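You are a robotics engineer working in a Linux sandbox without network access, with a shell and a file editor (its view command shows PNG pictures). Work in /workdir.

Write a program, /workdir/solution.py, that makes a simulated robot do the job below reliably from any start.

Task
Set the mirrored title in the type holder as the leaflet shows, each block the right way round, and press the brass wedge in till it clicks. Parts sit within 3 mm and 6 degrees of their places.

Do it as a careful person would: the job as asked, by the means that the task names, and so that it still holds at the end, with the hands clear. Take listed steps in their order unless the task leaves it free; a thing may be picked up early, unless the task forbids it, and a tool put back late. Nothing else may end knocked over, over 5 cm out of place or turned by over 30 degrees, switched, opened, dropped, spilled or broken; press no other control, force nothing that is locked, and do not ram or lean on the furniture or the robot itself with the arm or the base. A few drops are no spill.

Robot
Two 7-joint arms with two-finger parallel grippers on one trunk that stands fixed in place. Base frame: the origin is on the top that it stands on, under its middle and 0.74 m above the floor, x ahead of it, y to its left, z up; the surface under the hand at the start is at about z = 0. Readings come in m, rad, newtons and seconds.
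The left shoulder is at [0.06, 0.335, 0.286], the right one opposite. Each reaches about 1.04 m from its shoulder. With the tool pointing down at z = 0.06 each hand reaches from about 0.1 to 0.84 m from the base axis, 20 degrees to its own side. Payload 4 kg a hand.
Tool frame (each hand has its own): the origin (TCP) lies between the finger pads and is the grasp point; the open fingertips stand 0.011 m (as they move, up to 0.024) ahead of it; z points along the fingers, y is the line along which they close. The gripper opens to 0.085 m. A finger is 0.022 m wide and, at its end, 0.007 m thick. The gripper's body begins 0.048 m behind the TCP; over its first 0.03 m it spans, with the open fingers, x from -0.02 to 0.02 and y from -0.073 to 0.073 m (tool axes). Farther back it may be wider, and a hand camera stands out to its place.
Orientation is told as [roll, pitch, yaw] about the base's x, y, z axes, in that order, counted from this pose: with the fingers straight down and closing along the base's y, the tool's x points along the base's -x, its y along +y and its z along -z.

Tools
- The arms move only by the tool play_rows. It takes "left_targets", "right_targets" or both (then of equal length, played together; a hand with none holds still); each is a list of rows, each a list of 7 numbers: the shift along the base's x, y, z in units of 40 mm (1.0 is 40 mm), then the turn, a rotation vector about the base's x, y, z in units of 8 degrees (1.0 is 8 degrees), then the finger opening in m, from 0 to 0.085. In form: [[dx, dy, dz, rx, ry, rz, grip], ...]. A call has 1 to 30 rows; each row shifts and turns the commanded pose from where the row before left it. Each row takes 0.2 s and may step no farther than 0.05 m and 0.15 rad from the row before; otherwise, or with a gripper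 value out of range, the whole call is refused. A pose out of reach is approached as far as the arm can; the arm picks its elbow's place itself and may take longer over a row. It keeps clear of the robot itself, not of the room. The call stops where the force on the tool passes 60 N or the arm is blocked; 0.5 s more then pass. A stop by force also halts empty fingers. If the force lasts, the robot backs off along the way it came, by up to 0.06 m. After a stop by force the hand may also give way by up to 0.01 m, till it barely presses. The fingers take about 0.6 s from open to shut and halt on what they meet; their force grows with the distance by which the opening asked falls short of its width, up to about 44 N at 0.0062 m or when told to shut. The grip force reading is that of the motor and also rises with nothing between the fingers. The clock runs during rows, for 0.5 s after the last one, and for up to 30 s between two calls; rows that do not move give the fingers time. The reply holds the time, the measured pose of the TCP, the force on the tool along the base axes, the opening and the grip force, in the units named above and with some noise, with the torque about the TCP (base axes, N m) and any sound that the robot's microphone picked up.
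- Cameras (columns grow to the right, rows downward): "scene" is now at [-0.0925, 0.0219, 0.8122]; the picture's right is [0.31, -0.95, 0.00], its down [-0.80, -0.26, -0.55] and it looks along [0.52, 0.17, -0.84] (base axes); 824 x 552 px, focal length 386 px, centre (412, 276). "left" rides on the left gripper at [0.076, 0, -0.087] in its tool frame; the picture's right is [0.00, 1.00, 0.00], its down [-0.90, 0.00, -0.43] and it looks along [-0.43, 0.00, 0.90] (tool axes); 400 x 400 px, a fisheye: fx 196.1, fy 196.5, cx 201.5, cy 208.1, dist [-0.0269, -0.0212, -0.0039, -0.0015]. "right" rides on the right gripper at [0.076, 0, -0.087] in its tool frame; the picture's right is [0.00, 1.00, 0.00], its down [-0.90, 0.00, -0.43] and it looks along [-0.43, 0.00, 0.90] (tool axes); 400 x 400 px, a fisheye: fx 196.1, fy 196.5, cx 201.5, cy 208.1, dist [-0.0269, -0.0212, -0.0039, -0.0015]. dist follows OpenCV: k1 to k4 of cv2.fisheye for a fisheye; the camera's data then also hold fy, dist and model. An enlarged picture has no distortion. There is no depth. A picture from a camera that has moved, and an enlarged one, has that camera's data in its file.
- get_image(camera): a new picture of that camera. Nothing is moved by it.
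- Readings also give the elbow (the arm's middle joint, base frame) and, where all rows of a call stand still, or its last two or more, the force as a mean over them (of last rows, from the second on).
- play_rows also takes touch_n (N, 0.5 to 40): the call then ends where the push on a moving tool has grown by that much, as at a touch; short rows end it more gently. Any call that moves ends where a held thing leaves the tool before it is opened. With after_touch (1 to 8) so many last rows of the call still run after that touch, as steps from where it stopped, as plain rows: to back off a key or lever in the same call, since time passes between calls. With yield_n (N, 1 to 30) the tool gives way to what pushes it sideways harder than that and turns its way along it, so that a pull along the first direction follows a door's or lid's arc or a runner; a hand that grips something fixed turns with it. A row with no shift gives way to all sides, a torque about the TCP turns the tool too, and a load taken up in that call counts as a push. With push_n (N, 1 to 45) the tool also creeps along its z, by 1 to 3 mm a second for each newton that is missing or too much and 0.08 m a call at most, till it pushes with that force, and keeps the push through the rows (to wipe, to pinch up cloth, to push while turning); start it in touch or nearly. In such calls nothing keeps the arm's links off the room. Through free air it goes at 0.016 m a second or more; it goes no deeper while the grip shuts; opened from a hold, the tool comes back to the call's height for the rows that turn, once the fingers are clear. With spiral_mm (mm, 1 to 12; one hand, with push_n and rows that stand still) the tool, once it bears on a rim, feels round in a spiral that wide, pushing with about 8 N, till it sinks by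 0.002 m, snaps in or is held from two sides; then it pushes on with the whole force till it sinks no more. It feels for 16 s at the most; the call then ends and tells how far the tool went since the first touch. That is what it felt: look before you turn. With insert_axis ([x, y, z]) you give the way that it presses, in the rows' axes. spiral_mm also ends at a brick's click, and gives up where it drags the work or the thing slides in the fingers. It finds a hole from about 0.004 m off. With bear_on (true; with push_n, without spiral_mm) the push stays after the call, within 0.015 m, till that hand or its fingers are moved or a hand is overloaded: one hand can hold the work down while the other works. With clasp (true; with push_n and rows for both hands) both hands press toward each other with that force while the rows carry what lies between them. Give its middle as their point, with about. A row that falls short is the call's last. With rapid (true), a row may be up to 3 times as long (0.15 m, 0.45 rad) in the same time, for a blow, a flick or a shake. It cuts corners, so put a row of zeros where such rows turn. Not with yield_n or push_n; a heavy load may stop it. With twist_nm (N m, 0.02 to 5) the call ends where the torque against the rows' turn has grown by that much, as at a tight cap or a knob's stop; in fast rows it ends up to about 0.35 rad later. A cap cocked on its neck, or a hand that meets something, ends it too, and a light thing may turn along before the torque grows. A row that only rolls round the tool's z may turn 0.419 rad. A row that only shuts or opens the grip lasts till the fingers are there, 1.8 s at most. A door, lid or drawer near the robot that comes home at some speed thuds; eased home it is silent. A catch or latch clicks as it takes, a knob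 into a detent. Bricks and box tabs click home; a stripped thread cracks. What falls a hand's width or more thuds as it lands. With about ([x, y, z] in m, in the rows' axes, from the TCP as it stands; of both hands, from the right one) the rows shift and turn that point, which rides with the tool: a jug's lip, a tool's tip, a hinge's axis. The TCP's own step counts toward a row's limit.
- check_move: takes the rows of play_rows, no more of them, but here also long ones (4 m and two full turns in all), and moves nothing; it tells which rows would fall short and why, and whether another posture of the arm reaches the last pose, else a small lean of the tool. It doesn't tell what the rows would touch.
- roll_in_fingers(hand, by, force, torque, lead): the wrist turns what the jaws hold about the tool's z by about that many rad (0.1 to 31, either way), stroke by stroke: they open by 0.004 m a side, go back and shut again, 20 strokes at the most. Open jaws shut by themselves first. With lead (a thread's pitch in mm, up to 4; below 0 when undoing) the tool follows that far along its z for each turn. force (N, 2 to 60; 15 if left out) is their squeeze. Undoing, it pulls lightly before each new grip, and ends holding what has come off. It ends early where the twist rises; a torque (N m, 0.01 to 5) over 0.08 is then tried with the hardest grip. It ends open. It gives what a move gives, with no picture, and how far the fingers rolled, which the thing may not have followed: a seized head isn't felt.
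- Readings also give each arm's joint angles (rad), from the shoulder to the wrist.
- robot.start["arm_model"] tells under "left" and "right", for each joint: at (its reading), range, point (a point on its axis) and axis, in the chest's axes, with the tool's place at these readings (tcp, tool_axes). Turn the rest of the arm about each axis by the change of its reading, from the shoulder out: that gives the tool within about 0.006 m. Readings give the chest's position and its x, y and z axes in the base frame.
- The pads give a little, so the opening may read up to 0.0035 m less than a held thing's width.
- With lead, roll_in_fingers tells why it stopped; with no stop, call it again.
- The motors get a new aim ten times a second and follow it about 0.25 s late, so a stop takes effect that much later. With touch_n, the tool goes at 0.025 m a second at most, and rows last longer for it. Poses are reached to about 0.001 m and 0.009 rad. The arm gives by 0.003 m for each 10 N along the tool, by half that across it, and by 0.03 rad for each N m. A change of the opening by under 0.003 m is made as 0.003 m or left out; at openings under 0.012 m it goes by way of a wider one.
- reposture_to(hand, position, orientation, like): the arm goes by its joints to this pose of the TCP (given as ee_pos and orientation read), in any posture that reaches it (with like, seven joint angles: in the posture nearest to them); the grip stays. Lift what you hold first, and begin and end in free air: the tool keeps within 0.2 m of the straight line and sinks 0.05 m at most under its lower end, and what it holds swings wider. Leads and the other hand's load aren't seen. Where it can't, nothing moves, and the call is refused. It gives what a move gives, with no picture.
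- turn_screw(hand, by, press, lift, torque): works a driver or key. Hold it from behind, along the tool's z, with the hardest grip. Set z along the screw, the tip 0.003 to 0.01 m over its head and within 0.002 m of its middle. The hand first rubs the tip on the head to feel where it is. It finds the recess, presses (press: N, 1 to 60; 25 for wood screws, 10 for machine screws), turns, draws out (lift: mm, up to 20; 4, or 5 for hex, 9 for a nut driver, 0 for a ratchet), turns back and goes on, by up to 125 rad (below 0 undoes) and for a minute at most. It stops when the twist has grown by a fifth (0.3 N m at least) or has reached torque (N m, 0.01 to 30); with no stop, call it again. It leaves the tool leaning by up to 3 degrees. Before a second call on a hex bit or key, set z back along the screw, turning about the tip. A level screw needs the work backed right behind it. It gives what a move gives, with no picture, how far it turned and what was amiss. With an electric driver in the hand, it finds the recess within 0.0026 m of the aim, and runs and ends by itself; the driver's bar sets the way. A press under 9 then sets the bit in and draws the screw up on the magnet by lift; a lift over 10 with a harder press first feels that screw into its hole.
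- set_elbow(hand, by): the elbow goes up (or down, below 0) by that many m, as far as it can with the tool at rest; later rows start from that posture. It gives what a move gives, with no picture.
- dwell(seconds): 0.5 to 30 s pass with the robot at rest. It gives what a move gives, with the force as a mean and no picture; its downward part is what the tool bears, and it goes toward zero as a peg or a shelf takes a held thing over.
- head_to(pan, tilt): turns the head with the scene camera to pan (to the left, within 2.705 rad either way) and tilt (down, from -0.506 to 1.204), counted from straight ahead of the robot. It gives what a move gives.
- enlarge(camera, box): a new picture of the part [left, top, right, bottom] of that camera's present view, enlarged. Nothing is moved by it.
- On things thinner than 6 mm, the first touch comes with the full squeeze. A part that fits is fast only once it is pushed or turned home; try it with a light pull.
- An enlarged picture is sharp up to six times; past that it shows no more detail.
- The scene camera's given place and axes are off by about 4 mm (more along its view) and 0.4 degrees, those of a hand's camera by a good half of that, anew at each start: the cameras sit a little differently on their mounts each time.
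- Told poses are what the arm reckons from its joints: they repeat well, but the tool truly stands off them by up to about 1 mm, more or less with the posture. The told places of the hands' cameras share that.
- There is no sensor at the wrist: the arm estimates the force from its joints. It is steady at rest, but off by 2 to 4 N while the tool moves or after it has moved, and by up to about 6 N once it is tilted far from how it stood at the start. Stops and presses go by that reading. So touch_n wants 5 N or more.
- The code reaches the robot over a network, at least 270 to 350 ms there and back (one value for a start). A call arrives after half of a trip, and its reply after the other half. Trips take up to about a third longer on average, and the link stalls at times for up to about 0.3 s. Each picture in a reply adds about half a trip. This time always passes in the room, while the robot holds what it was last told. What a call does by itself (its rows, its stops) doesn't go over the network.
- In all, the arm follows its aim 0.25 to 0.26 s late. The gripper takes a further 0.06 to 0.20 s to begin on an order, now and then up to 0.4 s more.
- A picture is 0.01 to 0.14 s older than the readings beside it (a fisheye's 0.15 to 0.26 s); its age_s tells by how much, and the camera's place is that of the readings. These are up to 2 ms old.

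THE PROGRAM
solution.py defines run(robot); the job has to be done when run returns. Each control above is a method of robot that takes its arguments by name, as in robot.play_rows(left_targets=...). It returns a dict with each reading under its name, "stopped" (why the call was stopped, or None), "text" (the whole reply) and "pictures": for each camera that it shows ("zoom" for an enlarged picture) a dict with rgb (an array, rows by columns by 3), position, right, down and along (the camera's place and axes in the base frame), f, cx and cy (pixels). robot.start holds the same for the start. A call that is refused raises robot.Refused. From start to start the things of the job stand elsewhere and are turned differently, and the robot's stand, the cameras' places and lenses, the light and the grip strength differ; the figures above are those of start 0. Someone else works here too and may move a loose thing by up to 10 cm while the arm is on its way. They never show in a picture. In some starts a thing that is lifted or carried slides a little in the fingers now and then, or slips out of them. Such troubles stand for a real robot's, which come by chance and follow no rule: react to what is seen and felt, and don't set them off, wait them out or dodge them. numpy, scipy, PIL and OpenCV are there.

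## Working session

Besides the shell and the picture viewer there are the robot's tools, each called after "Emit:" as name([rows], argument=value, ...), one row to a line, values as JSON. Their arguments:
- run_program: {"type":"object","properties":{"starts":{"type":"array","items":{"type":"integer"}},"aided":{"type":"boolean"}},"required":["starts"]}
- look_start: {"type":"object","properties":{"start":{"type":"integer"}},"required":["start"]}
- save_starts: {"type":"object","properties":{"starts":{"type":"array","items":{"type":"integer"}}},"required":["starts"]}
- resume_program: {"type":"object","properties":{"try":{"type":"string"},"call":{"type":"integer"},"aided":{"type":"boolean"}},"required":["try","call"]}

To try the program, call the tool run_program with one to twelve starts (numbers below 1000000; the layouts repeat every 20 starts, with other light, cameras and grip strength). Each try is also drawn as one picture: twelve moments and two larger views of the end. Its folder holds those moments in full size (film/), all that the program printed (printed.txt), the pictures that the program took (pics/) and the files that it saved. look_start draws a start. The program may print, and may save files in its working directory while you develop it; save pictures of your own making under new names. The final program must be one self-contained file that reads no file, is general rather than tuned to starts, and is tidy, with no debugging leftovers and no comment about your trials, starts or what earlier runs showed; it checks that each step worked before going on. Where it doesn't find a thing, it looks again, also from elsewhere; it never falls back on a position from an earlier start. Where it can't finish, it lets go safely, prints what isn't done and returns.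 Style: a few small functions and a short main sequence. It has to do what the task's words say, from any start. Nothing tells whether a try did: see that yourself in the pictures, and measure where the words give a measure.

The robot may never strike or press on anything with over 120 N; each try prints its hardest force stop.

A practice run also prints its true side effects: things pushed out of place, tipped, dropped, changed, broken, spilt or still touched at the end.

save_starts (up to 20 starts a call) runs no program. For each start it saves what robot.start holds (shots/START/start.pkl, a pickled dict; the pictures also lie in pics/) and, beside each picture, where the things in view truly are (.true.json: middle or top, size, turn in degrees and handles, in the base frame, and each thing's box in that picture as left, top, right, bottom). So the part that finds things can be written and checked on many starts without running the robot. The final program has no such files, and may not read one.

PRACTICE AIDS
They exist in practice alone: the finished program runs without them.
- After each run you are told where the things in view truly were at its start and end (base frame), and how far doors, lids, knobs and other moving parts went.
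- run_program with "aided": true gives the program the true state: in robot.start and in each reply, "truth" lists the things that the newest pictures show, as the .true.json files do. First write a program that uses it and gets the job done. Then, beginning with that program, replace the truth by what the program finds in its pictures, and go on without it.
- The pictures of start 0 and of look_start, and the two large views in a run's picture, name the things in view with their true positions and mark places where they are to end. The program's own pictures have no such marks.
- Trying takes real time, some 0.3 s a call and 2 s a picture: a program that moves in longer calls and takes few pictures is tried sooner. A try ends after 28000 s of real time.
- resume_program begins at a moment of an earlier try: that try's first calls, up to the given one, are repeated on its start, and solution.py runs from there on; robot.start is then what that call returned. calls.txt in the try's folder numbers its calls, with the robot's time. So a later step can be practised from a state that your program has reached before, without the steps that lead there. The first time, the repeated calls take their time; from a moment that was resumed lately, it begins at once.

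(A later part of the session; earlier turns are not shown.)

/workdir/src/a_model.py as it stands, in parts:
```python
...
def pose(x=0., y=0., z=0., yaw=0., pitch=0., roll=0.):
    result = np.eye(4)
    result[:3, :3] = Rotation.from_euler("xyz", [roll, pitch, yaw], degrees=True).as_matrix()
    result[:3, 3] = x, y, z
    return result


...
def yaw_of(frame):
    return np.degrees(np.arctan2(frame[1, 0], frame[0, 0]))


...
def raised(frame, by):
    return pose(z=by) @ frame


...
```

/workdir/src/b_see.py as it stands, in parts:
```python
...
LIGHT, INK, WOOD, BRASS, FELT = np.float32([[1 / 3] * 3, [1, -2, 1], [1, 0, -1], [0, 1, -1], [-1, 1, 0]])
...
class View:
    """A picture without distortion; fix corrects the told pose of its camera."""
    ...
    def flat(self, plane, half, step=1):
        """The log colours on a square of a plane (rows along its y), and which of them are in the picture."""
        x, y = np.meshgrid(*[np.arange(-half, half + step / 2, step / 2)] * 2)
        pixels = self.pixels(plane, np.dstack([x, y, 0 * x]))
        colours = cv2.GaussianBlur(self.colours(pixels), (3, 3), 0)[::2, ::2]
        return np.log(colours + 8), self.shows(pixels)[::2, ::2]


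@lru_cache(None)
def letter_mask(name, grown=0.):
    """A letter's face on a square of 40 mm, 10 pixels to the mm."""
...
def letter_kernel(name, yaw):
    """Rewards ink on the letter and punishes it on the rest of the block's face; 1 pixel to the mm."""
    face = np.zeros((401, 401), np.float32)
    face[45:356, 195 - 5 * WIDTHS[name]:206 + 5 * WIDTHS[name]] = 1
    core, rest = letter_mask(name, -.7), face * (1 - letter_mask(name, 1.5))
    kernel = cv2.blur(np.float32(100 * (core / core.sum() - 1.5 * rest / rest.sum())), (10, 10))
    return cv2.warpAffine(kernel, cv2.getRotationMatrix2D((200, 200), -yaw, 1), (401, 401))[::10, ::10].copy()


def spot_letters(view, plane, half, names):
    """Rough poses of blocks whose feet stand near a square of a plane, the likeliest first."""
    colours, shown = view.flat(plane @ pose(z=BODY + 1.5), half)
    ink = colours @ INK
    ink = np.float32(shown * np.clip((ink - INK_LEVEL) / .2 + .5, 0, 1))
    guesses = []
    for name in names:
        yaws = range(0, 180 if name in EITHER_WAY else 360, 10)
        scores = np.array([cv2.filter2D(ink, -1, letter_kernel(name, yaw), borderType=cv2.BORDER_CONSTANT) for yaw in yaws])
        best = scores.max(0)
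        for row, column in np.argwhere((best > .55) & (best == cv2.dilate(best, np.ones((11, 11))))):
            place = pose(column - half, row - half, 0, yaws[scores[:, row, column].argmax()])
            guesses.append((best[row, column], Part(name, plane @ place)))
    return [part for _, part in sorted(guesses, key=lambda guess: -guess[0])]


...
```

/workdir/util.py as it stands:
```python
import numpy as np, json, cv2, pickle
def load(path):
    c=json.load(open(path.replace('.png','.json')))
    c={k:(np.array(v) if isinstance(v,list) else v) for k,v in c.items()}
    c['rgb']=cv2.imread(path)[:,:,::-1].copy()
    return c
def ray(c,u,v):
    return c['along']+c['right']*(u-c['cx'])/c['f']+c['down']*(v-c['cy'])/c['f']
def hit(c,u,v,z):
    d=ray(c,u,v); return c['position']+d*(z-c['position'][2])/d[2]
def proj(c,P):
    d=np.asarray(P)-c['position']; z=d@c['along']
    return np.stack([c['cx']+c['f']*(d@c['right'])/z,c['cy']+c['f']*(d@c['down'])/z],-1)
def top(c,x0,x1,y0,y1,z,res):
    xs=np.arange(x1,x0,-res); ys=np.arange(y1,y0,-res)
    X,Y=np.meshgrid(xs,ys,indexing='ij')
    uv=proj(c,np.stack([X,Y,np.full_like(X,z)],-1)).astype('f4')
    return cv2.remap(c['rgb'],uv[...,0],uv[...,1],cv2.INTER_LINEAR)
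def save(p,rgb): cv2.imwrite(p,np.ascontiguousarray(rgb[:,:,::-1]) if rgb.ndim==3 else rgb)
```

View /workdir/v/a.png

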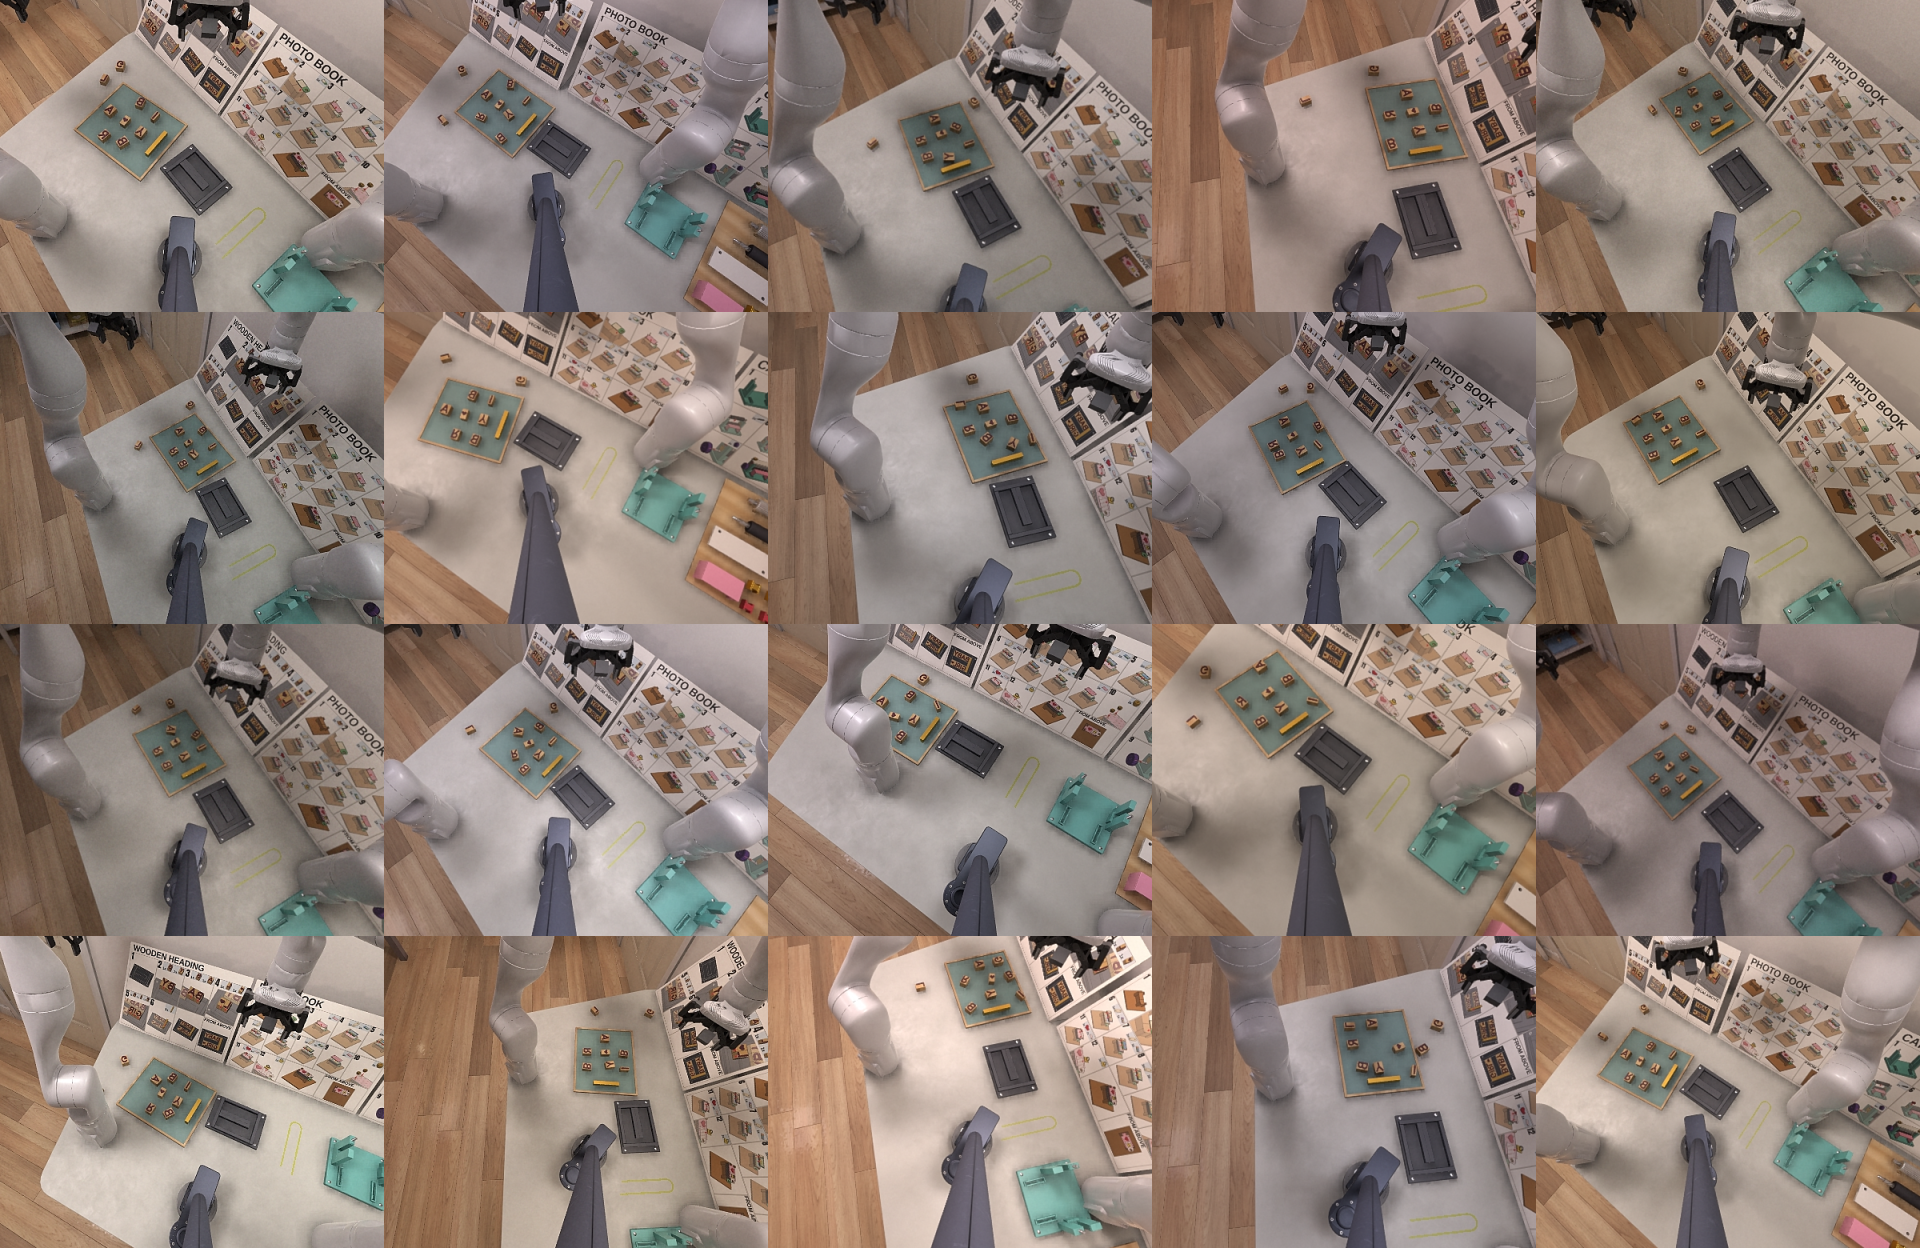

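```bash
cd /workdir; cat >> src/b_see.py <<'EOF'


def spot_holders(view):
    """Rough poses of dark plates of the holder's size on the bench, the likeliest first; either end may be +x."""
    plane, half, step = pose(350, 100), 450, 3
    colours, shown = view.flat(raised(plane, 12), half, step)
    light = np.float32(np.where(shown, colours @ LIGHT, 0))
    x, y = abs(np.mgrid[-120:121:step, -120:121:step][::-1])
    plate, margin = (x < 76) & (y < 54), (x < 98) & (y < 76) & ((x > 86) | (y > 64))
    kernel = np.float32(margin / margin.sum() - plate / plate.sum())
    yaws = range(0, 180, 3)
    scores = np.array([cv2.filter2D(light, -1, cv2.warpAffine(kernel, cv2.getRotationMatrix2D((40, 40), -yaw, 1), (81, 81)))
                       for yaw in yaws])
    best = scores.max(0) * cv2.erode(np.uint8(shown), np.ones((41, 41)))
    peaks = np.argwhere((best > .3) & (best == cv2.dilate(best, np.ones((21, 21)))))
    for row, column in sorted(peaks, key=lambda peak: -best[tuple(peak)])[:4]:
        yield plane @ pose(step * column - half, step * row - half, 0, yaws[scores[:, row, column].argmax()])
EOF
cat > build.sh <<'EOF'
#!/bin/bash
cd /workdir; cat src/[a-e]_*.py > lib.py
EOF
chmod +x build.sh; ./build.sh; cat > t1.py <<'EOF'
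from lib import *
import util,time
for s in range(40):
    p=util.load(f'shots/{s}/pics/000_scene.png'); v=View(p); t=time.time()
    out=[]
    for h in spot_holders(v):
        out.append((np.round(h[:2,3]).tolist(),round(yaw_of(h))))
    print(s,round(time.time()-t,2),out)
EOF
python t1.py
```

```text
0 0.49 [([200.0, -23.0], 45), ([623.0, 28.0], 105), ([620.0, 127.0], 75), ([-4.0, 7.0], 9)]
1 0.43 [([800.0, -173.0], 0), ([800.0, -2.0], 0), ([161.0, -53.0], 45), ([-43.0, 1.0], 177)]
2 0.43 [([707.0, 58.0], 87), ([236.0, 4.0], 45), ([713.0, -71.0], 66), ([518.0, -35.0], 153)]
3 0.43 [([167.0, -56.0], 45), ([800.0, -53.0], 90), ([800.0, -146.0], 90), ([14.0, 10.0], 24)]
4 0.43 [([800.0, 46.0], 0), ([800.0, -110.0], 0), ([188.0, -23.0], 45), ([800.0, 502.0], 0)]
5 0.43 [([725.0, 4.0], 90), ([719.0, -95.0], 93), ([161.0, -56.0], 45), ([758.0, 547.0], 3)]
6 0.43 [([779.0, -17.0], 144), ([167.0, -62.0], 45), ([785.0, -155.0], 114), ([8.0, 4.0], 21)]
7 0.43 [([797.0, -38.0], 105), ([230.0, 10.0], 45), ([779.0, 16.0], 105), ([773.0, -104.0], 69)]
8 0.43 [([167.0, -56.0], 45), ([797.0, 424.0], 171), ([-37.0, 4.0], 177), ([431.0, -92.0], 153)]
9 0.48 [([728.0, -56.0], 93), ([230.0, 10.0], 45), ([728.0, 43.0], 87), ([-43.0, -5.0], 0)]
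10 0.44 [([722.0, -65.0], 93), ([725.0, 31.0], 90), ([155.0, -62.0], 45), ([701.0, 85.0], 159)]
11 0.44 [([713.0, -44.0], 87), ([722.0, -143.0], 87), ([155.0, -65.0], 45), ([800.0, 550.0], 90)]
12 0.43 [([740.0, -8.0], 93), ([800.0, 43.0], 156), ([737.0, 97.0], 90), ([248.0, 175.0], 90)]
13 0.43 [([800.0, -179.0], 0), ([800.0, -29.0], 0), ([797.0, -98.0], 78), ([167.0, -59.0], 45)]
14 0.43 [([800.0, 502.0], 0), ([686.0, -71.0], 99), ([167.0, -62.0], 45), ([671.0, 58.0], 156)]
15 0.43 [([632.0, -23.0], 102), ([257.0, -29.0], 90), ([629.0, 67.0], 78), ([662.0, 130.0], 57)]
16 0.43 [([695.0, -23.0], 90), ([671.0, -86.0], 45), ([158.0, -71.0], 45), ([-46.0, -17.0], 3)]
17 0.43 [([224.0, 16.0], 45), ([611.0, 7.0], 111), ([617.0, 82.0], 90), ([665.0, -44.0], 156)]
18 0.43 [([728.0, 100.0], 90), ([731.0, -5.0], 93), ([725.0, -50.0], 24), ([161.0, -59.0], 45)]
19 0.43 [([155.0, -65.0], 45), ([650.0, -59.0], 99), ([641.0, -110.0], 21), ([638.0, 22.0], 90)]
20 0.42 [([788.0, 43.0], 45), ([788.0, -125.0], 144), ([197.0, -32.0], 45), ([-40.0, -2.0], 177)]
21 0.42 [([800.0, 16.0], 153), ([776.0, -152.0], 93), ([164.0, -62.0], 45), ([437.0, -92.0], 45)]
22 0.44 [([725.0, -53.0], 93), ([725.0, 55.0], 87), ([230.0, 10.0], 45), ([509.0, -29.0], 156)]
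23 0.44 [([161.0, -68.0], 45), ([794.0, -230.0], 27), ([8.0, -5.0], 24), ([533.0, -338.0], 135)]
24 0.38 [([797.0, 37.0], 36), ([203.0, -26.0], 45), ([782.0, -167.0], 0), ([800.0, 544.0], 90)]
25 0.35 [([800.0, -164.0], 0), ([785.0, -5.0], 135), ([164.0, -56.0], 45), ([-43.0, -2.0], 6)]
26 0.26 [([161.0, -62.0], 45), ([797.0, 10.0], 150), ([782.0, -134.0], 135), ([800.0, -188.0], 0)]
27 0.26 [([725.0, 13.0], 96), ([722.0, -89.0], 87), ([227.0, 10.0], 45), ([506.0, -23.0], 159)]
28 0.26 [([791.0, -170.0], 114), ([782.0, -17.0], 135), ([158.0, -56.0], 45), ([-43.0, 7.0], 171)]
29 0.26 [([230.0, 10.0], 45), ([635.0, 52.0], 90), ([638.0, -38.0], 90), ([-4.0, 4.0], 12)]
30 0.26 [([167.0, -53.0], 45), ([644.0, 70.0], 63), ([653.0, -41.0], 99), ([608.0, -26.0], 153)]
31 0.26 [([719.0, -50.0], 84), ([722.0, -155.0], 87), ([161.0, -56.0], 45), ([-49.0, 10.0], 174)]
32 0.26 [([794.0, 16.0], 27), ([797.0, 199.0], 159), ([254.0, 178.0], 90), ([791.0, 106.0], 111)]
33 0.26 [([788.0, -23.0], 135), ([161.0, -62.0], 45), ([797.0, -170.0], 117), ([800.0, 550.0], 162)]
34 0.27 [([800.0, -17.0], 90), ([797.0, -116.0], 96), ([161.0, -56.0], 45), ([-37.0, 4.0], 171)]
35 0.26 [([719.0, -65.0], 93), ([716.0, 31.0], 84), ([245.0, -29.0], 93), ([686.0, 532.0], 87)]
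36 0.26 [([632.0, -113.0], 105), ([155.0, -53.0], 45), ([635.0, -68.0], 45), ([632.0, -8.0], 75)]
37 0.25 [([728.0, 4.0], 90), ([224.0, 13.0], 45), ([725.0, 100.0], 90), ([-58.0, -14.0], 9)]
38 0.26 [([797.0, 16.0], 30), ([161.0, -56.0], 45), ([767.0, -38.0], 87), ([-37.0, 1.0], 177)]
39 0.26 [([800.0, -68.0], 75), ([782.0, -128.0], 75), ([782.0, -11.0], 108), ([161.0, -68.0], 45)]
```

```bash
cd /workdir; python - <<'EOF'
import re
s=open('src/b_see.py').read()
s=s.replace("light = np.float32(np.where(shown, colours @ LIGHT, 0))","light = colours @ LIGHT")
open('src/b_see.py','w').write(s)
EOF
./build.sh; sed -i 's/for s in range(40)/for s in range(0,40)/' t1.py; python t1.py
```

```text
0 0.41 [([200.0, -23.0], 45), ([623.0, 28.0], 105), ([620.0, 127.0], 75), ([-34.0, 1.0], 3)]
1 0.37 [([800.0, -173.0], 0), ([800.0, -2.0], 0), ([161.0, -53.0], 45), ([-43.0, 1.0], 177)]
2 0.37 [([707.0, 58.0], 87), ([236.0, 4.0], 45), ([713.0, -71.0], 66), ([518.0, -35.0], 153)]
3 0.37 [([167.0, -56.0], 45), ([800.0, -53.0], 90), ([800.0, -146.0], 90), ([14.0, 10.0], 24)]
4 0.37 [([800.0, 46.0], 0), ([800.0, -110.0], 0), ([188.0, -23.0], 45), ([800.0, 502.0], 0)]
5 0.37 [([725.0, 4.0], 90), ([719.0, -95.0], 93), ([161.0, -56.0], 45), ([758.0, 547.0], 3)]
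6 0.37 [([779.0, -17.0], 144), ([167.0, -62.0], 45), ([785.0, -155.0], 114), ([-40.0, -8.0], 9)]
7 0.37 [([797.0, -38.0], 105), ([230.0, 10.0], 45), ([779.0, 16.0], 105), ([773.0, -104.0], 69)]
8 0.37 [([167.0, -56.0], 45), ([797.0, 424.0], 171), ([-37.0, 4.0], 177), ([431.0, -92.0], 153)]
9 0.37 [([728.0, -56.0], 93), ([230.0, 10.0], 45), ([728.0, 43.0], 87), ([-43.0, -5.0], 0)]
10 0.37 [([722.0, -65.0], 93), ([725.0, 31.0], 90), ([155.0, -62.0], 45), ([701.0, 85.0], 159)]
11 0.37 [([713.0, -44.0], 87), ([722.0, -143.0], 87), ([155.0, -65.0], 45), ([800.0, 550.0], 90)]
12 0.37 [([740.0, -8.0], 93), ([800.0, 43.0], 156), ([737.0, 97.0], 90), ([248.0, 175.0], 90)]
13 0.37 [([800.0, -179.0], 0), ([800.0, -29.0], 0), ([797.0, -98.0], 78), ([167.0, -59.0], 45)]
14 0.37 [([800.0, 502.0], 0), ([686.0, -71.0], 99), ([167.0, -62.0], 45), ([671.0, 58.0], 156)]
15 0.37 [([632.0, -23.0], 102), ([257.0, -29.0], 90), ([629.0, 67.0], 78), ([662.0, 130.0], 57)]
16 0.37 [([695.0, -23.0], 90), ([671.0, -86.0], 45), ([158.0, -71.0], 45), ([-46.0, -17.0], 3)]
17 0.38 [([224.0, 16.0], 45), ([611.0, 7.0], 111), ([617.0, 82.0], 90), ([665.0, -44.0], 156)]
18 0.37 [([728.0, 100.0], 90), ([731.0, -5.0], 93), ([725.0, -50.0], 24), ([161.0, -59.0], 45)]
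19 0.37 [([155.0, -65.0], 45), ([650.0, -59.0], 99), ([641.0, -110.0], 21), ([638.0, 22.0], 90)]
20 0.38 [([788.0, 43.0], 45), ([788.0, -125.0], 144), ([197.0, -32.0], 45), ([-40.0, -2.0], 177)]
21 0.37 [([800.0, 16.0], 153), ([776.0, -152.0], 93), ([164.0, -62.0], 45), ([437.0, -92.0], 45)]
22 0.37 [([725.0, -53.0], 93), ([725.0, 55.0], 87), ([230.0, 10.0], 45), ([509.0, -29.0], 156)]
23 0.37 [([161.0, -68.0], 45), ([794.0, -230.0], 27), ([8.0, -5.0], 24), ([533.0, -338.0], 135)]
24 0.37 [([797.0, 37.0], 36), ([203.0, -26.0], 45), ([782.0, -167.0], 0), ([800.0, 544.0], 90)]
25 0.38 [([800.0, -164.0], 0), ([785.0, -5.0], 135), ([164.0, -56.0], 45), ([-43.0, -2.0], 6)]
26 0.37 [([161.0, -62.0], 45), ([797.0, 10.0], 150), ([782.0, -134.0], 135), ([800.0, -188.0], 0)]
27 0.37 [([725.0, 13.0], 96), ([722.0, -89.0], 87), ([227.0, 10.0], 45), ([5.0, 1.0], 15)]
28 0.37 [([791.0, -170.0], 114), ([782.0, -17.0], 135), ([158.0, -56.0], 45), ([-43.0, 7.0], 171)]
29 0.37 [([230.0, 10.0], 45), ([635.0, 52.0], 90), ([638.0, -38.0], 90), ([-34.0, 1.0], 3)]
30 0.37 [([167.0, -53.0], 45), ([644.0, 70.0], 63), ([653.0, -41.0], 99), ([608.0, -26.0], 153)]
31 0.37 [([719.0, -50.0], 84), ([722.0, -155.0], 87), ([161.0, -56.0], 45), ([-49.0, 10.0], 174)]
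32 0.37 [([794.0, 16.0], 27), ([797.0, 199.0], 159), ([254.0, 178.0], 90), ([791.0, 106.0], 111)]
33 0.37 [([788.0, -23.0], 135), ([161.0, -62.0], 45), ([797.0, -170.0], 117), ([800.0, 550.0], 162)]
34 0.37 [([800.0, -17.0], 90), ([797.0, -116.0], 96), ([161.0, -56.0], 45), ([-37.0, 4.0], 171)]
35 0.37 [([719.0, -65.0], 93), ([716.0, 31.0], 84), ([245.0, -29.0], 93), ([686.0, 532.0], 87)]
36 0.37 [([632.0, -113.0], 105), ([155.0, -53.0], 45), ([635.0, -68.0], 45), ([632.0, -8.0], 75)]
37 0.38 [([728.0, 4.0], 90), ([224.0, 13.0], 45), ([725.0, 100.0], 90), ([-58.0, -14.0], 9)]
38 0.38 [([797.0, 16.0], 30), ([161.0, -56.0], 45), ([767.0, -38.0], 87), ([-37.0, 1.0], 177)]
39 0.38 [([800.0, -68.0], 75), ([782.0, -128.0], 75), ([782.0, -11.0], 108), ([161.0, -68.0], 45)]
```

```bash
cd /workdir; python - <<'EOF'
s=open('src/b_see.py').read()
i=s.index('def spot_holders')
s=s[:i]+'''def spot_holders(view):
    """Rough poses of dark, even plates of the holder's size on the bench, the likeliest first; either end may be +x."""
    plane, half, step = pose(350, 100), 450, 3
    colours, shown = view.flat(raised(plane, 12), half, step)
    light = cv2.blur(colours @ LIGHT, (3, 3))
    x, y = abs(np.mgrid[-120:121:step, -120:121:step][::-1])
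    plate, margin = (x < 76) & (y < 54), (x < 98) & (y < 76) & ((x > 86) | (y > 64))

    def mean(image, mask, yaw):
        kernel = cv2.warpAffine(np.float32(mask / mask.sum()), cv2.getRotationMatrix2D((40, 40), -yaw, 1), mask.shape)
        return cv2.filter2D(image, -1, kernel)

    def score(yaw):
        dark = mean(light, plate, yaw)
        return mean(light, margin, yaw) - dark - 2 * np.sqrt(abs(mean(light ** 2, plate, yaw) - dark ** 2))

    scores = np.array([score(yaw) for yaw in range(0, 180, 3)])
    best = np.where(cv2.erode(np.uint8(shown), np.ones((41, 41))), scores.max(0), -1)
    peaks = np.argwhere((best > 0) & (best == cv2.dilate(best, np.ones((21, 21)))))
    for row, column in sorted(peaks, key=lambda peak: -best[tuple(peak)])[:4]:
        print(round(float(best[row,column]),2),end=' ')
        yield plane @ pose(step * column - half, step * row - half, 0, 3 * scores[:, row, column].argmax())
'''
open('src/b_see.py','w').write(s)
EOF
./build.sh; python t1.py
```

```text
0.67 0.19 0.18 0.18 0 1.01 [([200.0, -29.0], 45), ([332.0, 550.0], 45), ([419.0, 196.0], 135), ([47.0, 484.0], 45)]
0.56 0.17 0.17 0.16 1 0.98 [([152.0, -65.0], 45), ([470.0, -332.0], 45), ([392.0, 103.0], 135), ([677.0, 169.0], 45)]
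0.67 0.22 0.19 0.19 2 0.97 [([236.0, 1.0], 45), ([395.0, 106.0], 45), ([347.0, 151.0], 45), ([410.0, 142.0], 135)]
0.58 0.21 0.21 0.16 3 0.98 [([179.0, -62.0], 45), ([284.0, 58.0], 135), ([623.0, -194.0], 135), ([65.0, 316.0], 45)]
0.59 0.24 0.21 0.2 4 1.0 [([188.0, -35.0], 45), ([404.0, 202.0], 135), ([314.0, 94.0], 135), ([371.0, 22.0], 135)]
0.53 0.27 0.2 0.19 5 0.98 [([155.0, -62.0], 45), ([401.0, 121.0], 135), ([620.0, 271.0], 135), ([632.0, 322.0], 45)]
0.53 0.25 0.15 0.13 6 0.98 [([161.0, -71.0], 45), ([623.0, -206.0], 135), ([701.0, 154.0], 45), ([224.0, 160.0], 135)]
0.6 0.28 0.2 0.19 7 0.96 [([230.0, -2.0], 45), ([389.0, 256.0], 135), ([35.0, 310.0], 135), ([395.0, 106.0], 45)]
0.59 0.28 0.19 0.18 8 0.96 [([164.0, -65.0], 45), ([611.0, -158.0], 45), ([323.0, 187.0], 45), ([710.0, 166.0], 45)]
0.69 0.3 0.25 0.23 9 0.97 [([224.0, 7.0], 45), ([377.0, 361.0], 135), ([278.0, 244.0], 135), ([-97.0, -38.0], 45)]
0.61 0.27 0.2 0.18 10 0.97 [([161.0, -71.0], 45), ([593.0, -173.0], 135), ([44.0, 544.0], 45), ([44.0, 511.0], 45)]
0.55 0.17 0.16 0.15 11 0.98 [([149.0, -71.0], 45), ([44.0, 547.0], 45), ([44.0, 502.0], 45), ([695.0, 163.0], 45)]
0.37 0.28 0.22 0.17 12 0.98 [([248.0, 175.0], 87), ([674.0, 397.0], 45), ([56.0, 364.0], 45), ([668.0, 460.0], 135)]
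0.49 0.17 0.16 0.15 13 0.97 [([161.0, -65.0], 45), ([710.0, 148.0], 45), ([458.0, 64.0], 45), ([251.0, 76.0], 135)]
0.58 0.31 0.21 0.21 14 0.99 [([173.0, -53.0], 45), ([-58.0, -23.0], 45), ([332.0, 214.0], 135), ([323.0, 547.0], 3)]
0.44 0.34 0.32 0.2 15 1.0 [([257.0, -26.0], 93), ([263.0, -338.0], 135), ([266.0, 550.0], 45), ([299.0, 199.0], 135)]
0.55 0.17 0.16 0.14 16 1.01 [([158.0, -83.0], 45), ([362.0, 154.0], 45), ([305.0, 103.0], 135), ([53.0, 301.0], 135)]
0.66 0.28 0.28 0.27 17 1.0 [([218.0, 7.0], 45), ([356.0, 157.0], 135), ([416.0, 127.0], 45), ([500.0, 208.0], 45)]
0.59 0.26 0.22 0.18 18 0.99 [([173.0, -53.0], 45), ([611.0, -176.0], 135), ([218.0, 142.0], 135), ([314.0, 274.0], 135)]
0.52 0.15 0.14 0.14 19 1.0 [([155.0, -74.0], 45), ([230.0, 157.0], 135), ([272.0, 214.0], 135), ([800.0, -350.0], 63)]
0.61 0.19 0.18 0.17 20 1.0 [([197.0, -41.0], 45), ([329.0, 250.0], 135), ([323.0, 70.0], 135), ([284.0, 187.0], 135)]
0.51 0.33 0.19 0.17 21 0.99 [([152.0, -74.0], 45), ([197.0, -23.0], 45), ([407.0, 91.0], 135), ([713.0, 166.0], 45)]
0.59 0.23 0.22 0.22 22 1.0 [([221.0, 4.0], 45), ([413.0, 250.0], 135), ([419.0, 538.0], 135), ([467.0, 187.0], 45)]
0.61 0.28 0.26 0.25 23 1.0 [([170.0, -62.0], 45), ([689.0, -89.0], 45), ([734.0, -44.0], 45), ([236.0, 544.0], 45)]
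0.57 0.22 0.21 0.21 24 0.99 [([197.0, -17.0], 45), ([389.0, 16.0], 135), ([338.0, 76.0], 135), ([503.0, 118.0], 135)]
0.53 0.17 0.16 0.15 25 1.02 [([158.0, -62.0], 45), ([275.0, 124.0], 135), ([713.0, 178.0], 45), ([326.0, 193.0], 135)]
0.52 0.29 0.16 0.13 26 1.02 [([161.0, -74.0], 45), ([623.0, -194.0], 135), ([698.0, 148.0], 45), ([5.0, -2.0], 45)]
0.58 0.28 0.21 0.21 27 1.03 [([224.0, 4.0], 45), ([428.0, 544.0], 45), ([452.0, 304.0], 45), ([398.0, 250.0], 135)]
0.53 0.19 0.18 0.17 28 1.03 [([152.0, -65.0], 45), ([383.0, 136.0], 45), ([320.0, 187.0], 135), ([710.0, 178.0], 45)]
0.77 0.26 0.2 0.19 29 1.04 [([227.0, 4.0], 45), ([362.0, 355.0], 135), ([317.0, 184.0], 135), ([269.0, 250.0], 135)]
0.55 0.21 0.16 0.12 30 1.03 [([164.0, -56.0], 45), ([41.0, 529.0], 45), ([41.0, 472.0], 45), ([353.0, 73.0], 135)]
0.47 0.19 0.17 0.16 31 1.04 [([155.0, -65.0], 45), ([386.0, 136.0], 45), ([446.0, 70.0], 135), ([695.0, 160.0], 45)]
0.35 0.21 0.18 0.16 32 1.04 [([254.0, 175.0], 90), ([677.0, 454.0], 135), ([164.0, -344.0], 135), ([146.0, 415.0], 135)]
0.59 0.22 0.18 0.18 33 1.05 [([155.0, -68.0], 45), ([614.0, -200.0], 135), ([668.0, 139.0], 45), ([254.0, 67.0], 135)]
0.54 0.17 0.17 0.17 34 1.06 [([176.0, -50.0], 45), ([623.0, -191.0], 135), ([287.0, 55.0], 135), ([713.0, 160.0], 45)]
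0.39 0.3 0.29 0.18 35 1.05 [([245.0, -26.0], 93), ([248.0, -335.0], 135), ([239.0, 532.0], 135), ([641.0, 322.0], 135)]
0.6 0.3 0.12 0.11 36 1.06 [([155.0, -62.0], 45), ([-73.0, -38.0], 45), ([227.0, 190.0], 135), ([389.0, -260.0], 45)]
0.68 0.29 0.28 0.25 37 1.05 [([215.0, 13.0], 45), ([506.0, 217.0], 45), ([395.0, 115.0], 135), ([359.0, 154.0], 135)]
0.61 0.29 0.28 0.26 38 1.05 [([155.0, -65.0], 45), ([317.0, 277.0], 135), ([-70.0, -32.0], 45), ([614.0, -179.0], 135)]
0.52 0.27 0.19 0.17 39 1.05 [([149.0, -74.0], 45), ([800.0, -71.0], 90), ([683.0, 151.0], 45), ([-25.0, -2.0], 135)]
```

```bash
cd /workdir; python - <<'EOF'
s=open('src/b_see.py').read()
i=s.index('def spot_holders')
s=s[:i]+'''def spot_holders(view):
    """Rough poses of dark, even plates of the holder's size on the bench, the likeliest first; either end may be +x."""
    plane, half, step = pose(350, 100), 450, 3
    colours, shown = view.flat(raised(plane, 12), half, step)
    light = colours @ LIGHT
    x, y = abs(np.mgrid[-120:121:step, -120:121:step][::-1])
    plate, margin = (x < 79) & (y < 57), (x < 96) & (y < 74) & ((x > 83) | (y > 61))
    kernel = np.float32(margin / margin.sum() - plate / plate.sum())
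    scores = np.array([cv2.filter2D(light, -1, turned(kernel, yaw)) for yaw in range(0, 180, 2)])
    best = scores.max(0) * cv2.erode(np.uint8(shown), np.ones((41, 41)))
    guesses = []
    for row, column in np.argwhere((best > .2) & (best == cv2.dilate(best, np.ones((21, 21))))):
        guess = plane @ pose(step * column - half, step * row - half, 0, 2 * scores[:, row, column].argmax())
        unevenness = np.std(view.flat(raised(guess, 12), 45, step)[0] @ LIGHT)
        guesses.append((best[row, column] - 3 * unevenness, guess))
    print(np.round(sorted([g[0] for g in guesses])[::-1][:3],2),end=' ')
    return likeliest_first(guesses)[:3]
'''
s=s.replace('''@lru_cache(None)
def letter_kernel''','''def turned(image, yaw):
    middle = (len(image) - 1) / 2
    return cv2.warpAffine(image, cv2.getRotationMatrix2D((middle, middle), -yaw, 1), image.shape)


def likeliest_first(guesses):
    return [guess for _, guess in sorted(guesses, key=lambda pair: -pair[0])]


@lru_cache(None)
def letter_kernel''')
s=s.replace("return cv2.warpAffine(kernel, cv2.getRotationMatrix2D((200, 200), -yaw, 1), (401, 401))[::10, ::10].copy()","return turned(kernel, yaw)[::10, ::10].copy()")
s=s.replace("return [part for _, part in sorted(guesses, key=lambda guess: -guess[0])]","return likeliest_first(guesses)")
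open('src/b_see.py','w').write(s)
EOF
./build.sh; python t1.py
```

```text
[ 0.31  0.03 -0.25] 0 0.45 [([203.0, -23.0], 48), ([347.0, 538.0], 138), ([407.0, 205.0], 152)]
[ 0.17 -0.23 -0.4 ] 1 0.41 [([158.0, -56.0], 48), ([-43.0, 1.0], 174), ([386.0, 115.0], 138)]
[ 0.27  0.01 -0.22] 2 0.39 [([239.0, 4.0], 44), ([434.0, 550.0], 146), ([386.0, 163.0], 132)]
[ 0.33 -0.22 -0.22] 3 0.39 [([170.0, -56.0], 48), ([14.0, 10.0], 20), ([56.0, 325.0], 62)]
[ 0.28  0.08 -0.06] 4 0.39 [([191.0, -23.0], 48), ([539.0, 403.0], 146), ([338.0, 538.0], 142)]
[ 0.08  0.04 -0.11] 5 0.39 [([164.0, -56.0], 42), ([257.0, 421.0], 164), ([638.0, 289.0], 146)]
[ 0.25 -0.25 -0.35] 6 0.39 [([167.0, -62.0], 48), ([-46.0, -11.0], 8), ([596.0, -194.0], 146)]
[0.35 0.06 0.02] 7 0.38 [([233.0, 10.0], 48), ([101.0, 409.0], 56), ([431.0, 544.0], 142)]
[ 0.25 -0.12 -0.28] 8 0.38 [([167.0, -56.0], 48), ([-37.0, 4.0], 178), ([611.0, -155.0], 152)]
[ 0.3   0.06 -0.08] 9 0.39 [([233.0, 10.0], 42), ([572.0, 448.0], 146), ([425.0, 550.0], 146)]
[ 0.15 -0.21 -0.22] 10 0.38 [([158.0, -62.0], 48), ([599.0, -170.0], 148), ([41.0, 550.0], 92)]
[ 0.21  0.13 -0.27] 11 0.38 [([155.0, -62.0], 48), ([800.0, -350.0], 48), ([-55.0, -17.0], 12)]
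[ 0.18 -0.11 -0.12] 12 0.38 [([251.0, 175.0], 90), ([-55.0, -14.0], 8), ([272.0, -170.0], 88)]
[ 0.22 -0.38 -0.49] 13 0.38 [([170.0, -59.0], 48), ([413.0, 70.0], 32), ([653.0, 97.0], 16)]
[0.14 0.13 0.13] 14 0.38 [([464.0, 550.0], 0), ([167.0, -62.0], 48), ([320.0, 547.0], 8)]
[ 0.31  0.13 -0.11] 15 0.38 [([257.0, -26.0], 90), ([284.0, 550.0], 8), ([260.0, -350.0], 0)]
[ 0.26 -0.18 -0.27] 16 0.38 [([161.0, -71.0], 48), ([44.0, 307.0], 62), ([-40.0, -17.0], 6)]
[0.37 0.02 0.01] 17 0.38 [([224.0, 16.0], 42), ([422.0, 544.0], 142), ([800.0, 55.0], 78)]
[ 0.26 -0.2  -0.23] 18 0.38 [([164.0, -59.0], 48), ([617.0, -170.0], 150), ([-40.0, -5.0], 8)]
[ 0.15 -0.16 -0.27] 19 0.38 [([158.0, -65.0], 48), ([800.0, -5.0], 90), ([-40.0, 7.0], 172)]
[ 0.26 -0.28 -0.32] 20 0.38 [([197.0, -29.0], 48), ([-40.0, 1.0], 176), ([329.0, 238.0], 146)]
[ 0.22 -0.19 -0.24] 21 0.38 [([161.0, -65.0], 48), ([-34.0, 4.0], 172), ([611.0, -146.0], 152)]
[ 0.34  0.08 -0.04] 22 0.38 [([233.0, 10.0], 42), ([593.0, 439.0], 146), ([437.0, 544.0], 142)]
[ 0.3  -0.03 -0.14] 23 0.38 [([164.0, -68.0], 48), ([233.0, 550.0], 92), ([392.0, 148.0], 132)]
[ 0.3  -0.22 -0.25] 24 0.38 [([206.0, -26.0], 46), ([437.0, 193.0], 132), ([275.0, 550.0], 178)]
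[ 0.22 -0.31 -0.36] 25 0.38 [([164.0, -56.0], 48), ([605.0, -146.0], 150), ([-40.0, -2.0], 8)]
[ 0.29 -0.1  -0.12] 26 0.37 [([164.0, -62.0], 48), ([-40.0, 4.0], 172), ([8.0, -2.0], 160)]
[ 0.24 -0.07 -0.27] 27 0.37 [([230.0, 10.0], 48), ([425.0, 547.0], 146), ([383.0, 238.0], 48)]
[ 0.2  -0.22 -0.27] 28 0.37 [([158.0, -56.0], 48), ([-43.0, 7.0], 170), ([368.0, 115.0], 34)]
[0.39 0.09 0.03] 29 0.37 [([233.0, 10.0], 48), ([578.0, 436.0], 146), ([416.0, 544.0], 146)]
[ 0.15  0.12 -0.02] 30 0.37 [([170.0, -53.0], 48), ([800.0, -350.0], 56), ([290.0, 538.0], 138)]
[ 0.18  0.04 -0.25] 31 0.36 [([161.0, -56.0], 42), ([527.0, 364.0], 148), ([-46.0, 13.0], 174)]
[ 0.17 -0.22 -0.25] 32 0.36 [([257.0, 178.0], 90), ([665.0, 415.0], 14), ([659.0, 532.0], 56)]
[ 0.33  0.05 -0.19] 33 0.37 [([164.0, -59.0], 48), ([107.0, 418.0], 58), ([11.0, 7.0], 22)]
[ 0.36 -0.23 -0.23] 34 0.37 [([164.0, -56.0], 48), ([224.0, 112.0], 138), ([5.0, 10.0], 20)]
[ 0.22  0.08 -0.1 ] 35 0.38 [([245.0, -26.0], 90), ([257.0, 547.0], 72), ([650.0, 331.0], 90)]
[ 0.12 -0.53 -0.6 ] 36 0.37 [([158.0, -53.0], 48), ([800.0, -125.0], 90), ([170.0, -290.0], 12)]
[ 0.37 -0.07 -0.2 ] 37 0.37 [([227.0, 13.0], 48), ([782.0, -332.0], 132), ([-58.0, -14.0], 12)]
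[ 0.25 -0.1  -0.16] 38 0.36 [([164.0, -56.0], 48), ([320.0, 265.0], 142), ([620.0, -173.0], 150)]
[ 0.31 -0.16 -0.23] 39 0.36 [([161.0, -68.0], 48), ([11.0, -5.0], 32), ([38.0, 301.0], 58)]
```

```bash
cd /workdir; python -c "
import pickle,numpy as np
np.set_printoptions(suppress=True,linewidth=200,precision=2)
for i in list(range(20))+[20,21]:
    s=pickle.load(open(f'shots/{i}/start.pkl','rb'))
    o=''
    for k,sy in (('left',.33),('right',-.33)):
        p=np.array(s[k+'_ee_pos']); az=np.degrees(np.arctan2(p[1]-sy,p[0]-.06)); yaw=np.degrees(s[k+'_orientation'][2])
        o+=f'{p} yaw{yaw:.0f} az{az:.0f} r{np.hypot(p[0]-.06,p[1]-sy):.2f} q{np.degrees(s[k+\"_joint angles\"]).round().astype(int)} | '
    print(i,o,s['head pan, tilt'])
"
```

```text
0 [0.48 0.5  0.32] yaw-0 az22 r0.46 q[   1   22   35   81  -13   81 -146] | [0.37 0.05 0.25] yaw-0 az51 r0.49 q[ 50  28  -1  81   1  71 129] |  [0.312, 0.99]
1 [0.51 0.55 0.25] yaw0 az26 r0.50 q[  -4   32   37   80  -19   74 -138] | [ 0.37 -0.05  0.33] yaw0 az42 r0.42 q[ 36  16  -8  83   2  81 136] |  [0.185, 1.054]
2 [0.41 0.36 0.32] yaw0 az4 r0.35 q[115 -41  74  98  39  94 138] | [0.38 0.03 0.28] yaw-0 az49 r0.48 q[ 48  25  -1  81   1  75 131] |  [0.777, 0.918]
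3 [0.52 0.44 0.3 ] yaw0 az14 r0.47 q[   9   25   36   80  -15   79 -153] | [ 0.46 -0.07  0.25] yaw0 az34 r0.48 q[ 20  27 -22  84  10  70 137] |  [0.136, 1.201]
4 [0.46 0.37 0.25] yaw-0 az6 r0.40 q[  25   18   41   99  -13   67 -160] | [ 0.38 -0.01  0.34] yaw-0 az46 r0.45 q[ 47  19   3  77  -1  84 135] |  [0.265, 1.021]
5 [0.43 0.33 0.3 ] yaw0 az0 r0.37 q[-128  -46  -74   96  -44   97 -126] | [ 0.38 -0.03  0.3 ] yaw0 az44 r0.44 q[ 41  19  -5  86   2  76 135] |  [0.12, 1.049]
6 [0.47 0.49 0.31] yaw0 az22 r0.44 q[  14   23   53   85  -19   81 -140] | [ 0.46 -0.06  0.26] yaw0 az35 r0.48 q[ 20  27 -23  81  11  74 136] |  [0.403, 0.939]
7 [0.43 0.45 0.26] yaw0 az18 r0.39 q[  23   19   56  100  -17   70 -143] | [ 0.38 -0.02  0.31] yaw-0 az44 r0.44 q[ 42  19  -3  83   1  79 135] |  [0.103, 1.012]
8 [0.37 0.27 0.35] yaw0 az-11 r0.32 q[ -57   28 -100   97   28   89  134] | [ 0.45 -0.09  0.31] yaw-0 az32 r0.46 q[ 17  23 -22  79   8  80 141] |  [-0.15, 1.201]
9 [0.42 0.47 0.27] yaw0 az21 r0.38 q[  19   16   52  101  -14   69 -143] | [0.38 0.02 0.29] yaw-0 az48 r0.47 q[ 47  23   0  81   0  76 132] |  [0.719, 1.084]
10 [0.52 0.44 0.26] yaw0 az13 r0.48 q[  11   28   38   85  -17   74 -151] | [0.38 0.   0.3 ] yaw-0 az46 r0.46 q[ 46  21   0  81   0  78 134] |  [0.45, 1.035]
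11 [0.5  0.39 0.26] yaw0 az8 r0.44 q[  17   22   36   91  -14   72 -159] | [ 0.37 -0.04  0.29] yaw0 az43 r0.43 q[ 37  18  -8  89   2  74 135] |  [0.457, 1.192]
12 [0.43 0.62 0.28] yaw0 az37 r0.47 q[ -23   24   23   82   -9   76 -134] | [0.37 0.04 0.31] yaw0 az49 r0.48 q[ 53  24   7  75  -3  82 133] |  [0.475, 1.068]
13 [0.48 0.46 0.25] yaw-0 az17 r0.44 q[  18   26   52   94  -21   71 -141] | [ 0.38 -0.04  0.31] yaw0 az43 r0.43 q[ 38  17  -7  85   2  78 135] |  [0.609, 0.981]
14 [0.41 0.36 0.29] yaw0 az5 r0.35 q[-130  -46  -72  101  -43   95 -119] | [0.38 0.   0.26] yaw-0 az47 r0.46 q[ 46  23   0  86   0  72 133] |  [0.616, 1.005]
15 [0.47 0.58 0.31] yaw0 az31 r0.48 q[  -8   26   36   77  -15   82 -136] | [0.38 0.03 0.25] yaw-0 az49 r0.48 q[ 48  26  -1  84   0  70 131] |  [0.621, 1.042]
16 [0.41 0.48 0.32] yaw0 az23 r0.38 q[   1   10   29   94   -5   77 -151] | [ 0.38 -0.02  0.27] yaw0 az44 r0.44 q[ 41  20  -5  89   2  71 134] |  [0.312, 1.065]
17 [0.47 0.48 0.34] yaw0 az20 r0.44 q[   7   19   38   80  -11   85 -149] | [0.37 0.03 0.25] yaw0 az49 r0.48 q[ 48  26  -1  84   0  70 131] |  [0.302, 1.011]
18 [0.47 0.49 0.27] yaw0 az22 r0.44 q[   6   22   40   91  -15   73 -144] | [0.37 0.04 0.3 ] yaw-0 az49 r0.48 q[ 49  24   0  77   0  78 131] |  [0.323, 1.101]
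19 [0.45 0.47 0.29] yaw-0 az20 r0.42 q[  18   21   54   92  -17   76 -142] | [ 0.38 -0.01  0.25] yaw-0 az46 r0.45 q[ 46  22   0  89   0  69 134] |  [0.016, 1.08]
20 [0.43 0.45 0.3 ] yaw0 az18 r0.39 q[  26   18   59   95  -16   76 -144] | [ 0.38 -0.01  0.34] yaw0 az45 r0.45 q[ 46  19   1  78   0  84 135] |  [0.105, 1.038]
21 [0.46 0.43 0.29] yaw-0 az15 r0.41 q[  18   18   45   92  -13   75 -151] | [ 0.37 -0.04  0.35] yaw0 az42 r0.42 q[ 36  16  -8  81   2  83 136] |  [-0.155, 1.131]
```

```bash
cd /workdir; python - <<'EOF'
s=open('src/b_see.py').read()
s=s.replace('''    kernel = np.float32(margin / margin.sum() - plate / plate.sum())
    scores = np.array([cv2.filter2D(light, -1, turned(kernel, yaw)) for yaw in range(0, 180, 2)])
''','''    kernels = (turned(np.float32(margin / margin.sum() - plate / plate.sum()), yaw) for yaw in range(0, 180, 3))
    scores = np.array([cv2.filter2D(light, -1, kernel - kernel.mean()) for kernel in kernels])
''').replace("0, 2 * scores[:, row","0, 3 * scores[:, row").replace("best[row, column] - 3 * unevenness","best[row, column] - 2 * unevenness")
open('src/b_see.py','w').write(s)
EOF
./build.sh; python t1.py | cut -c1-60; sed -i '/print(np.round(sorted/d' src/b_see.py; cat shots/0/pics/000_left.json; echo; cat runs/002_start12/pics/005_zoom.json; echo; cat runs/002_start12/calls.txt | cut -c1-200
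```

```text
[ 0.45  0.09 -0.07] 0 0.28 [([203.0, -23.0], 45), ([347.0, 5
[ 0.3  -0.03 -0.2 ] 1 0.24 [([161.0, -53.0], 45), ([-43.0, 1
[ 0.42  0.08 -0.07] 2 0.24 [([239.0, 4.0], 45), ([434.0, 550
[ 0.45 -0.03 -0.08] 3 0.24 [([170.0, -56.0], 45), ([14.0, 10
[0.41 0.13 0.04] 4 0.24 [([191.0, -23.0], 45), ([539.0, 403.
[0.24 0.11 0.01] 5 0.24 [([164.0, -56.0], 45), ([254.0, 421.
[ 0.39 -0.04 -0.12] 6 0.24 [([167.0, -62.0], 45), ([-46.0, -
[0.45 0.12 0.09] 7 0.24 [([233.0, 10.0], 45), ([101.0, 412.0
[ 0.37  0.03 -0.09] 8 0.23 [([167.0, -56.0], 45), ([-37.0, 4
[ 0.49  0.02 -0.02] 9 0.23 [([233.0, 13.0], 45), ([425.0, 55
[ 0.33 -0.04 -0.04] 10 0.24 [([158.0, -62.0], 45), ([599.0, 
[ 0.36  0.16 -0.06] 11 0.24 [([155.0, -62.0], 45), ([797.0, 
[0.33 0.08 0.01] 12 0.24 [([251.0, 175.0], 90), ([-55.0, -14
[ 0.37 -0.19 -0.25] 13 0.24 [([170.0, -59.0], 45), ([413.0, 
[0.32 0.19 0.18] 14 0.24 [([167.0, -62.0], 45), ([464.0, 550
[0.43 0.2  0.05] 15 0.24 [([257.0, -26.0], 90), ([284.0, 550
[ 0.41 -0.05 -0.05] 16 0.23 [([161.0, -71.0], 45), ([-40.0, 
[0.5  0.11 0.08] 17 0.24 [([224.0, 16.0], 45), ([800.0, 55.0
[ 0.41 -0.02 -0.02] 18 0.24 [([164.0, -59.0], 45), ([-40.0, 
[ 0.29  0.01 -0.06] 19 0.24 [([158.0, -65.0], 45), ([800.0, 
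[ 0.42  0.08 -0.06] 20 0.25 [([197.0, -29.0], 45), ([785.0, 
[ 0.3  -0.01 -0.06] 21 0.25 [([164.0, -65.0], 45), ([-34.0, 
[0.46 0.13 0.06] 22 0.25 [([233.0, 10.0], 45), ([593.0, 439.
[ 0.45  0.06 -0.03] 23 0.25 [([164.0, -68.0], 45), ([233.0, 
[ 0.44 -0.04 -0.08] 24 0.25 [([206.0, -26.0], 45), ([-40.0, 
[ 0.37 -0.08 -0.09] 25 0.25 [([164.0, -56.0], 45), ([-52.0, 
[ 0.4   0.04 -0.11] 26 0.25 [([164.0, -62.0], 45), ([-40.0, 
[ 0.39  0.05 -0.1 ] 27 0.25 [([230.0, 10.0], 45), ([425.0, 5
[ 0.35 -0.02 -0.11] 28 0.24 [([158.0, -56.0], 45), ([-40.0, 
[0.54 0.14 0.09] 29 0.25 [([233.0, 10.0], 45), ([578.0, 436.
[0.3  0.15 0.06] 30 0.25 [([170.0, -53.0], 45), ([800.0, -35
[ 0.33  0.1  -0.04] 31 0.25 [([161.0, -56.0], 45), ([527.0, 
[ 0.34 -0.04 -0.05] 32 0.25 [([257.0, 178.0], 90), ([659.0, 
[ 0.43  0.1  -0.01] 33 0.25 [([164.0, -59.0], 45), ([107.0, 
[ 0.46 -0.01 -0.09] 34 0.25 [([164.0, -56.0], 45), ([-22.0, 
[0.37 0.17 0.07] 35 0.25 [([245.0, -26.0], 90), ([257.0, 547
[ 0.28 -0.28 -0.28] 36 0.25 [([158.0, -53.0], 45), ([800.0, 
[ 0.51  0.02 -0.01] 37 0.25 [([227.0, 13.0], 45), ([782.0, -
[ 0.4   0.02 -0.  ] 38 0.26 [([164.0, -56.0], 45), ([320.0, 
[ 0.42  0.01 -0.08] 39 0.25 [([161.0, -68.0], 45), ([11.0, -
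{"position": [0.4076, 0.4993, 0.404], "right": [0.0021, 1.0, -0.0007], "down": [0.9033, -0.0017, 0.429], "along": [0.429, -0.0015, -0.9033], "f": 196.1, "cx": 201.5, "cy": 208.1, "fy": 196.5, "dist": [-0.0269, -0.0212, -0.0039, -0.0015], "model": "fisheye", "age_s": 0.234}
{"position": [-0.1014, 0.0301, 0.807], "right": [0.4565, -0.8897, 0.0], "down": [-0.7794, -0.3999, -0.4824], "along": [0.4292, 0.2202, -0.876], "f": 2546.6, "cx": 301.6, "cy": 128.8, "age_s": 0.043}
1 0.2 s enlarge
2 0.7 s enlarge
3 1.2 s enlarge
4 1.8 s enlarge
5 2.3 s enlarge
6 2.9 s enlarge
7 3.4 s enlarge
8 3.9 s enlarge
```

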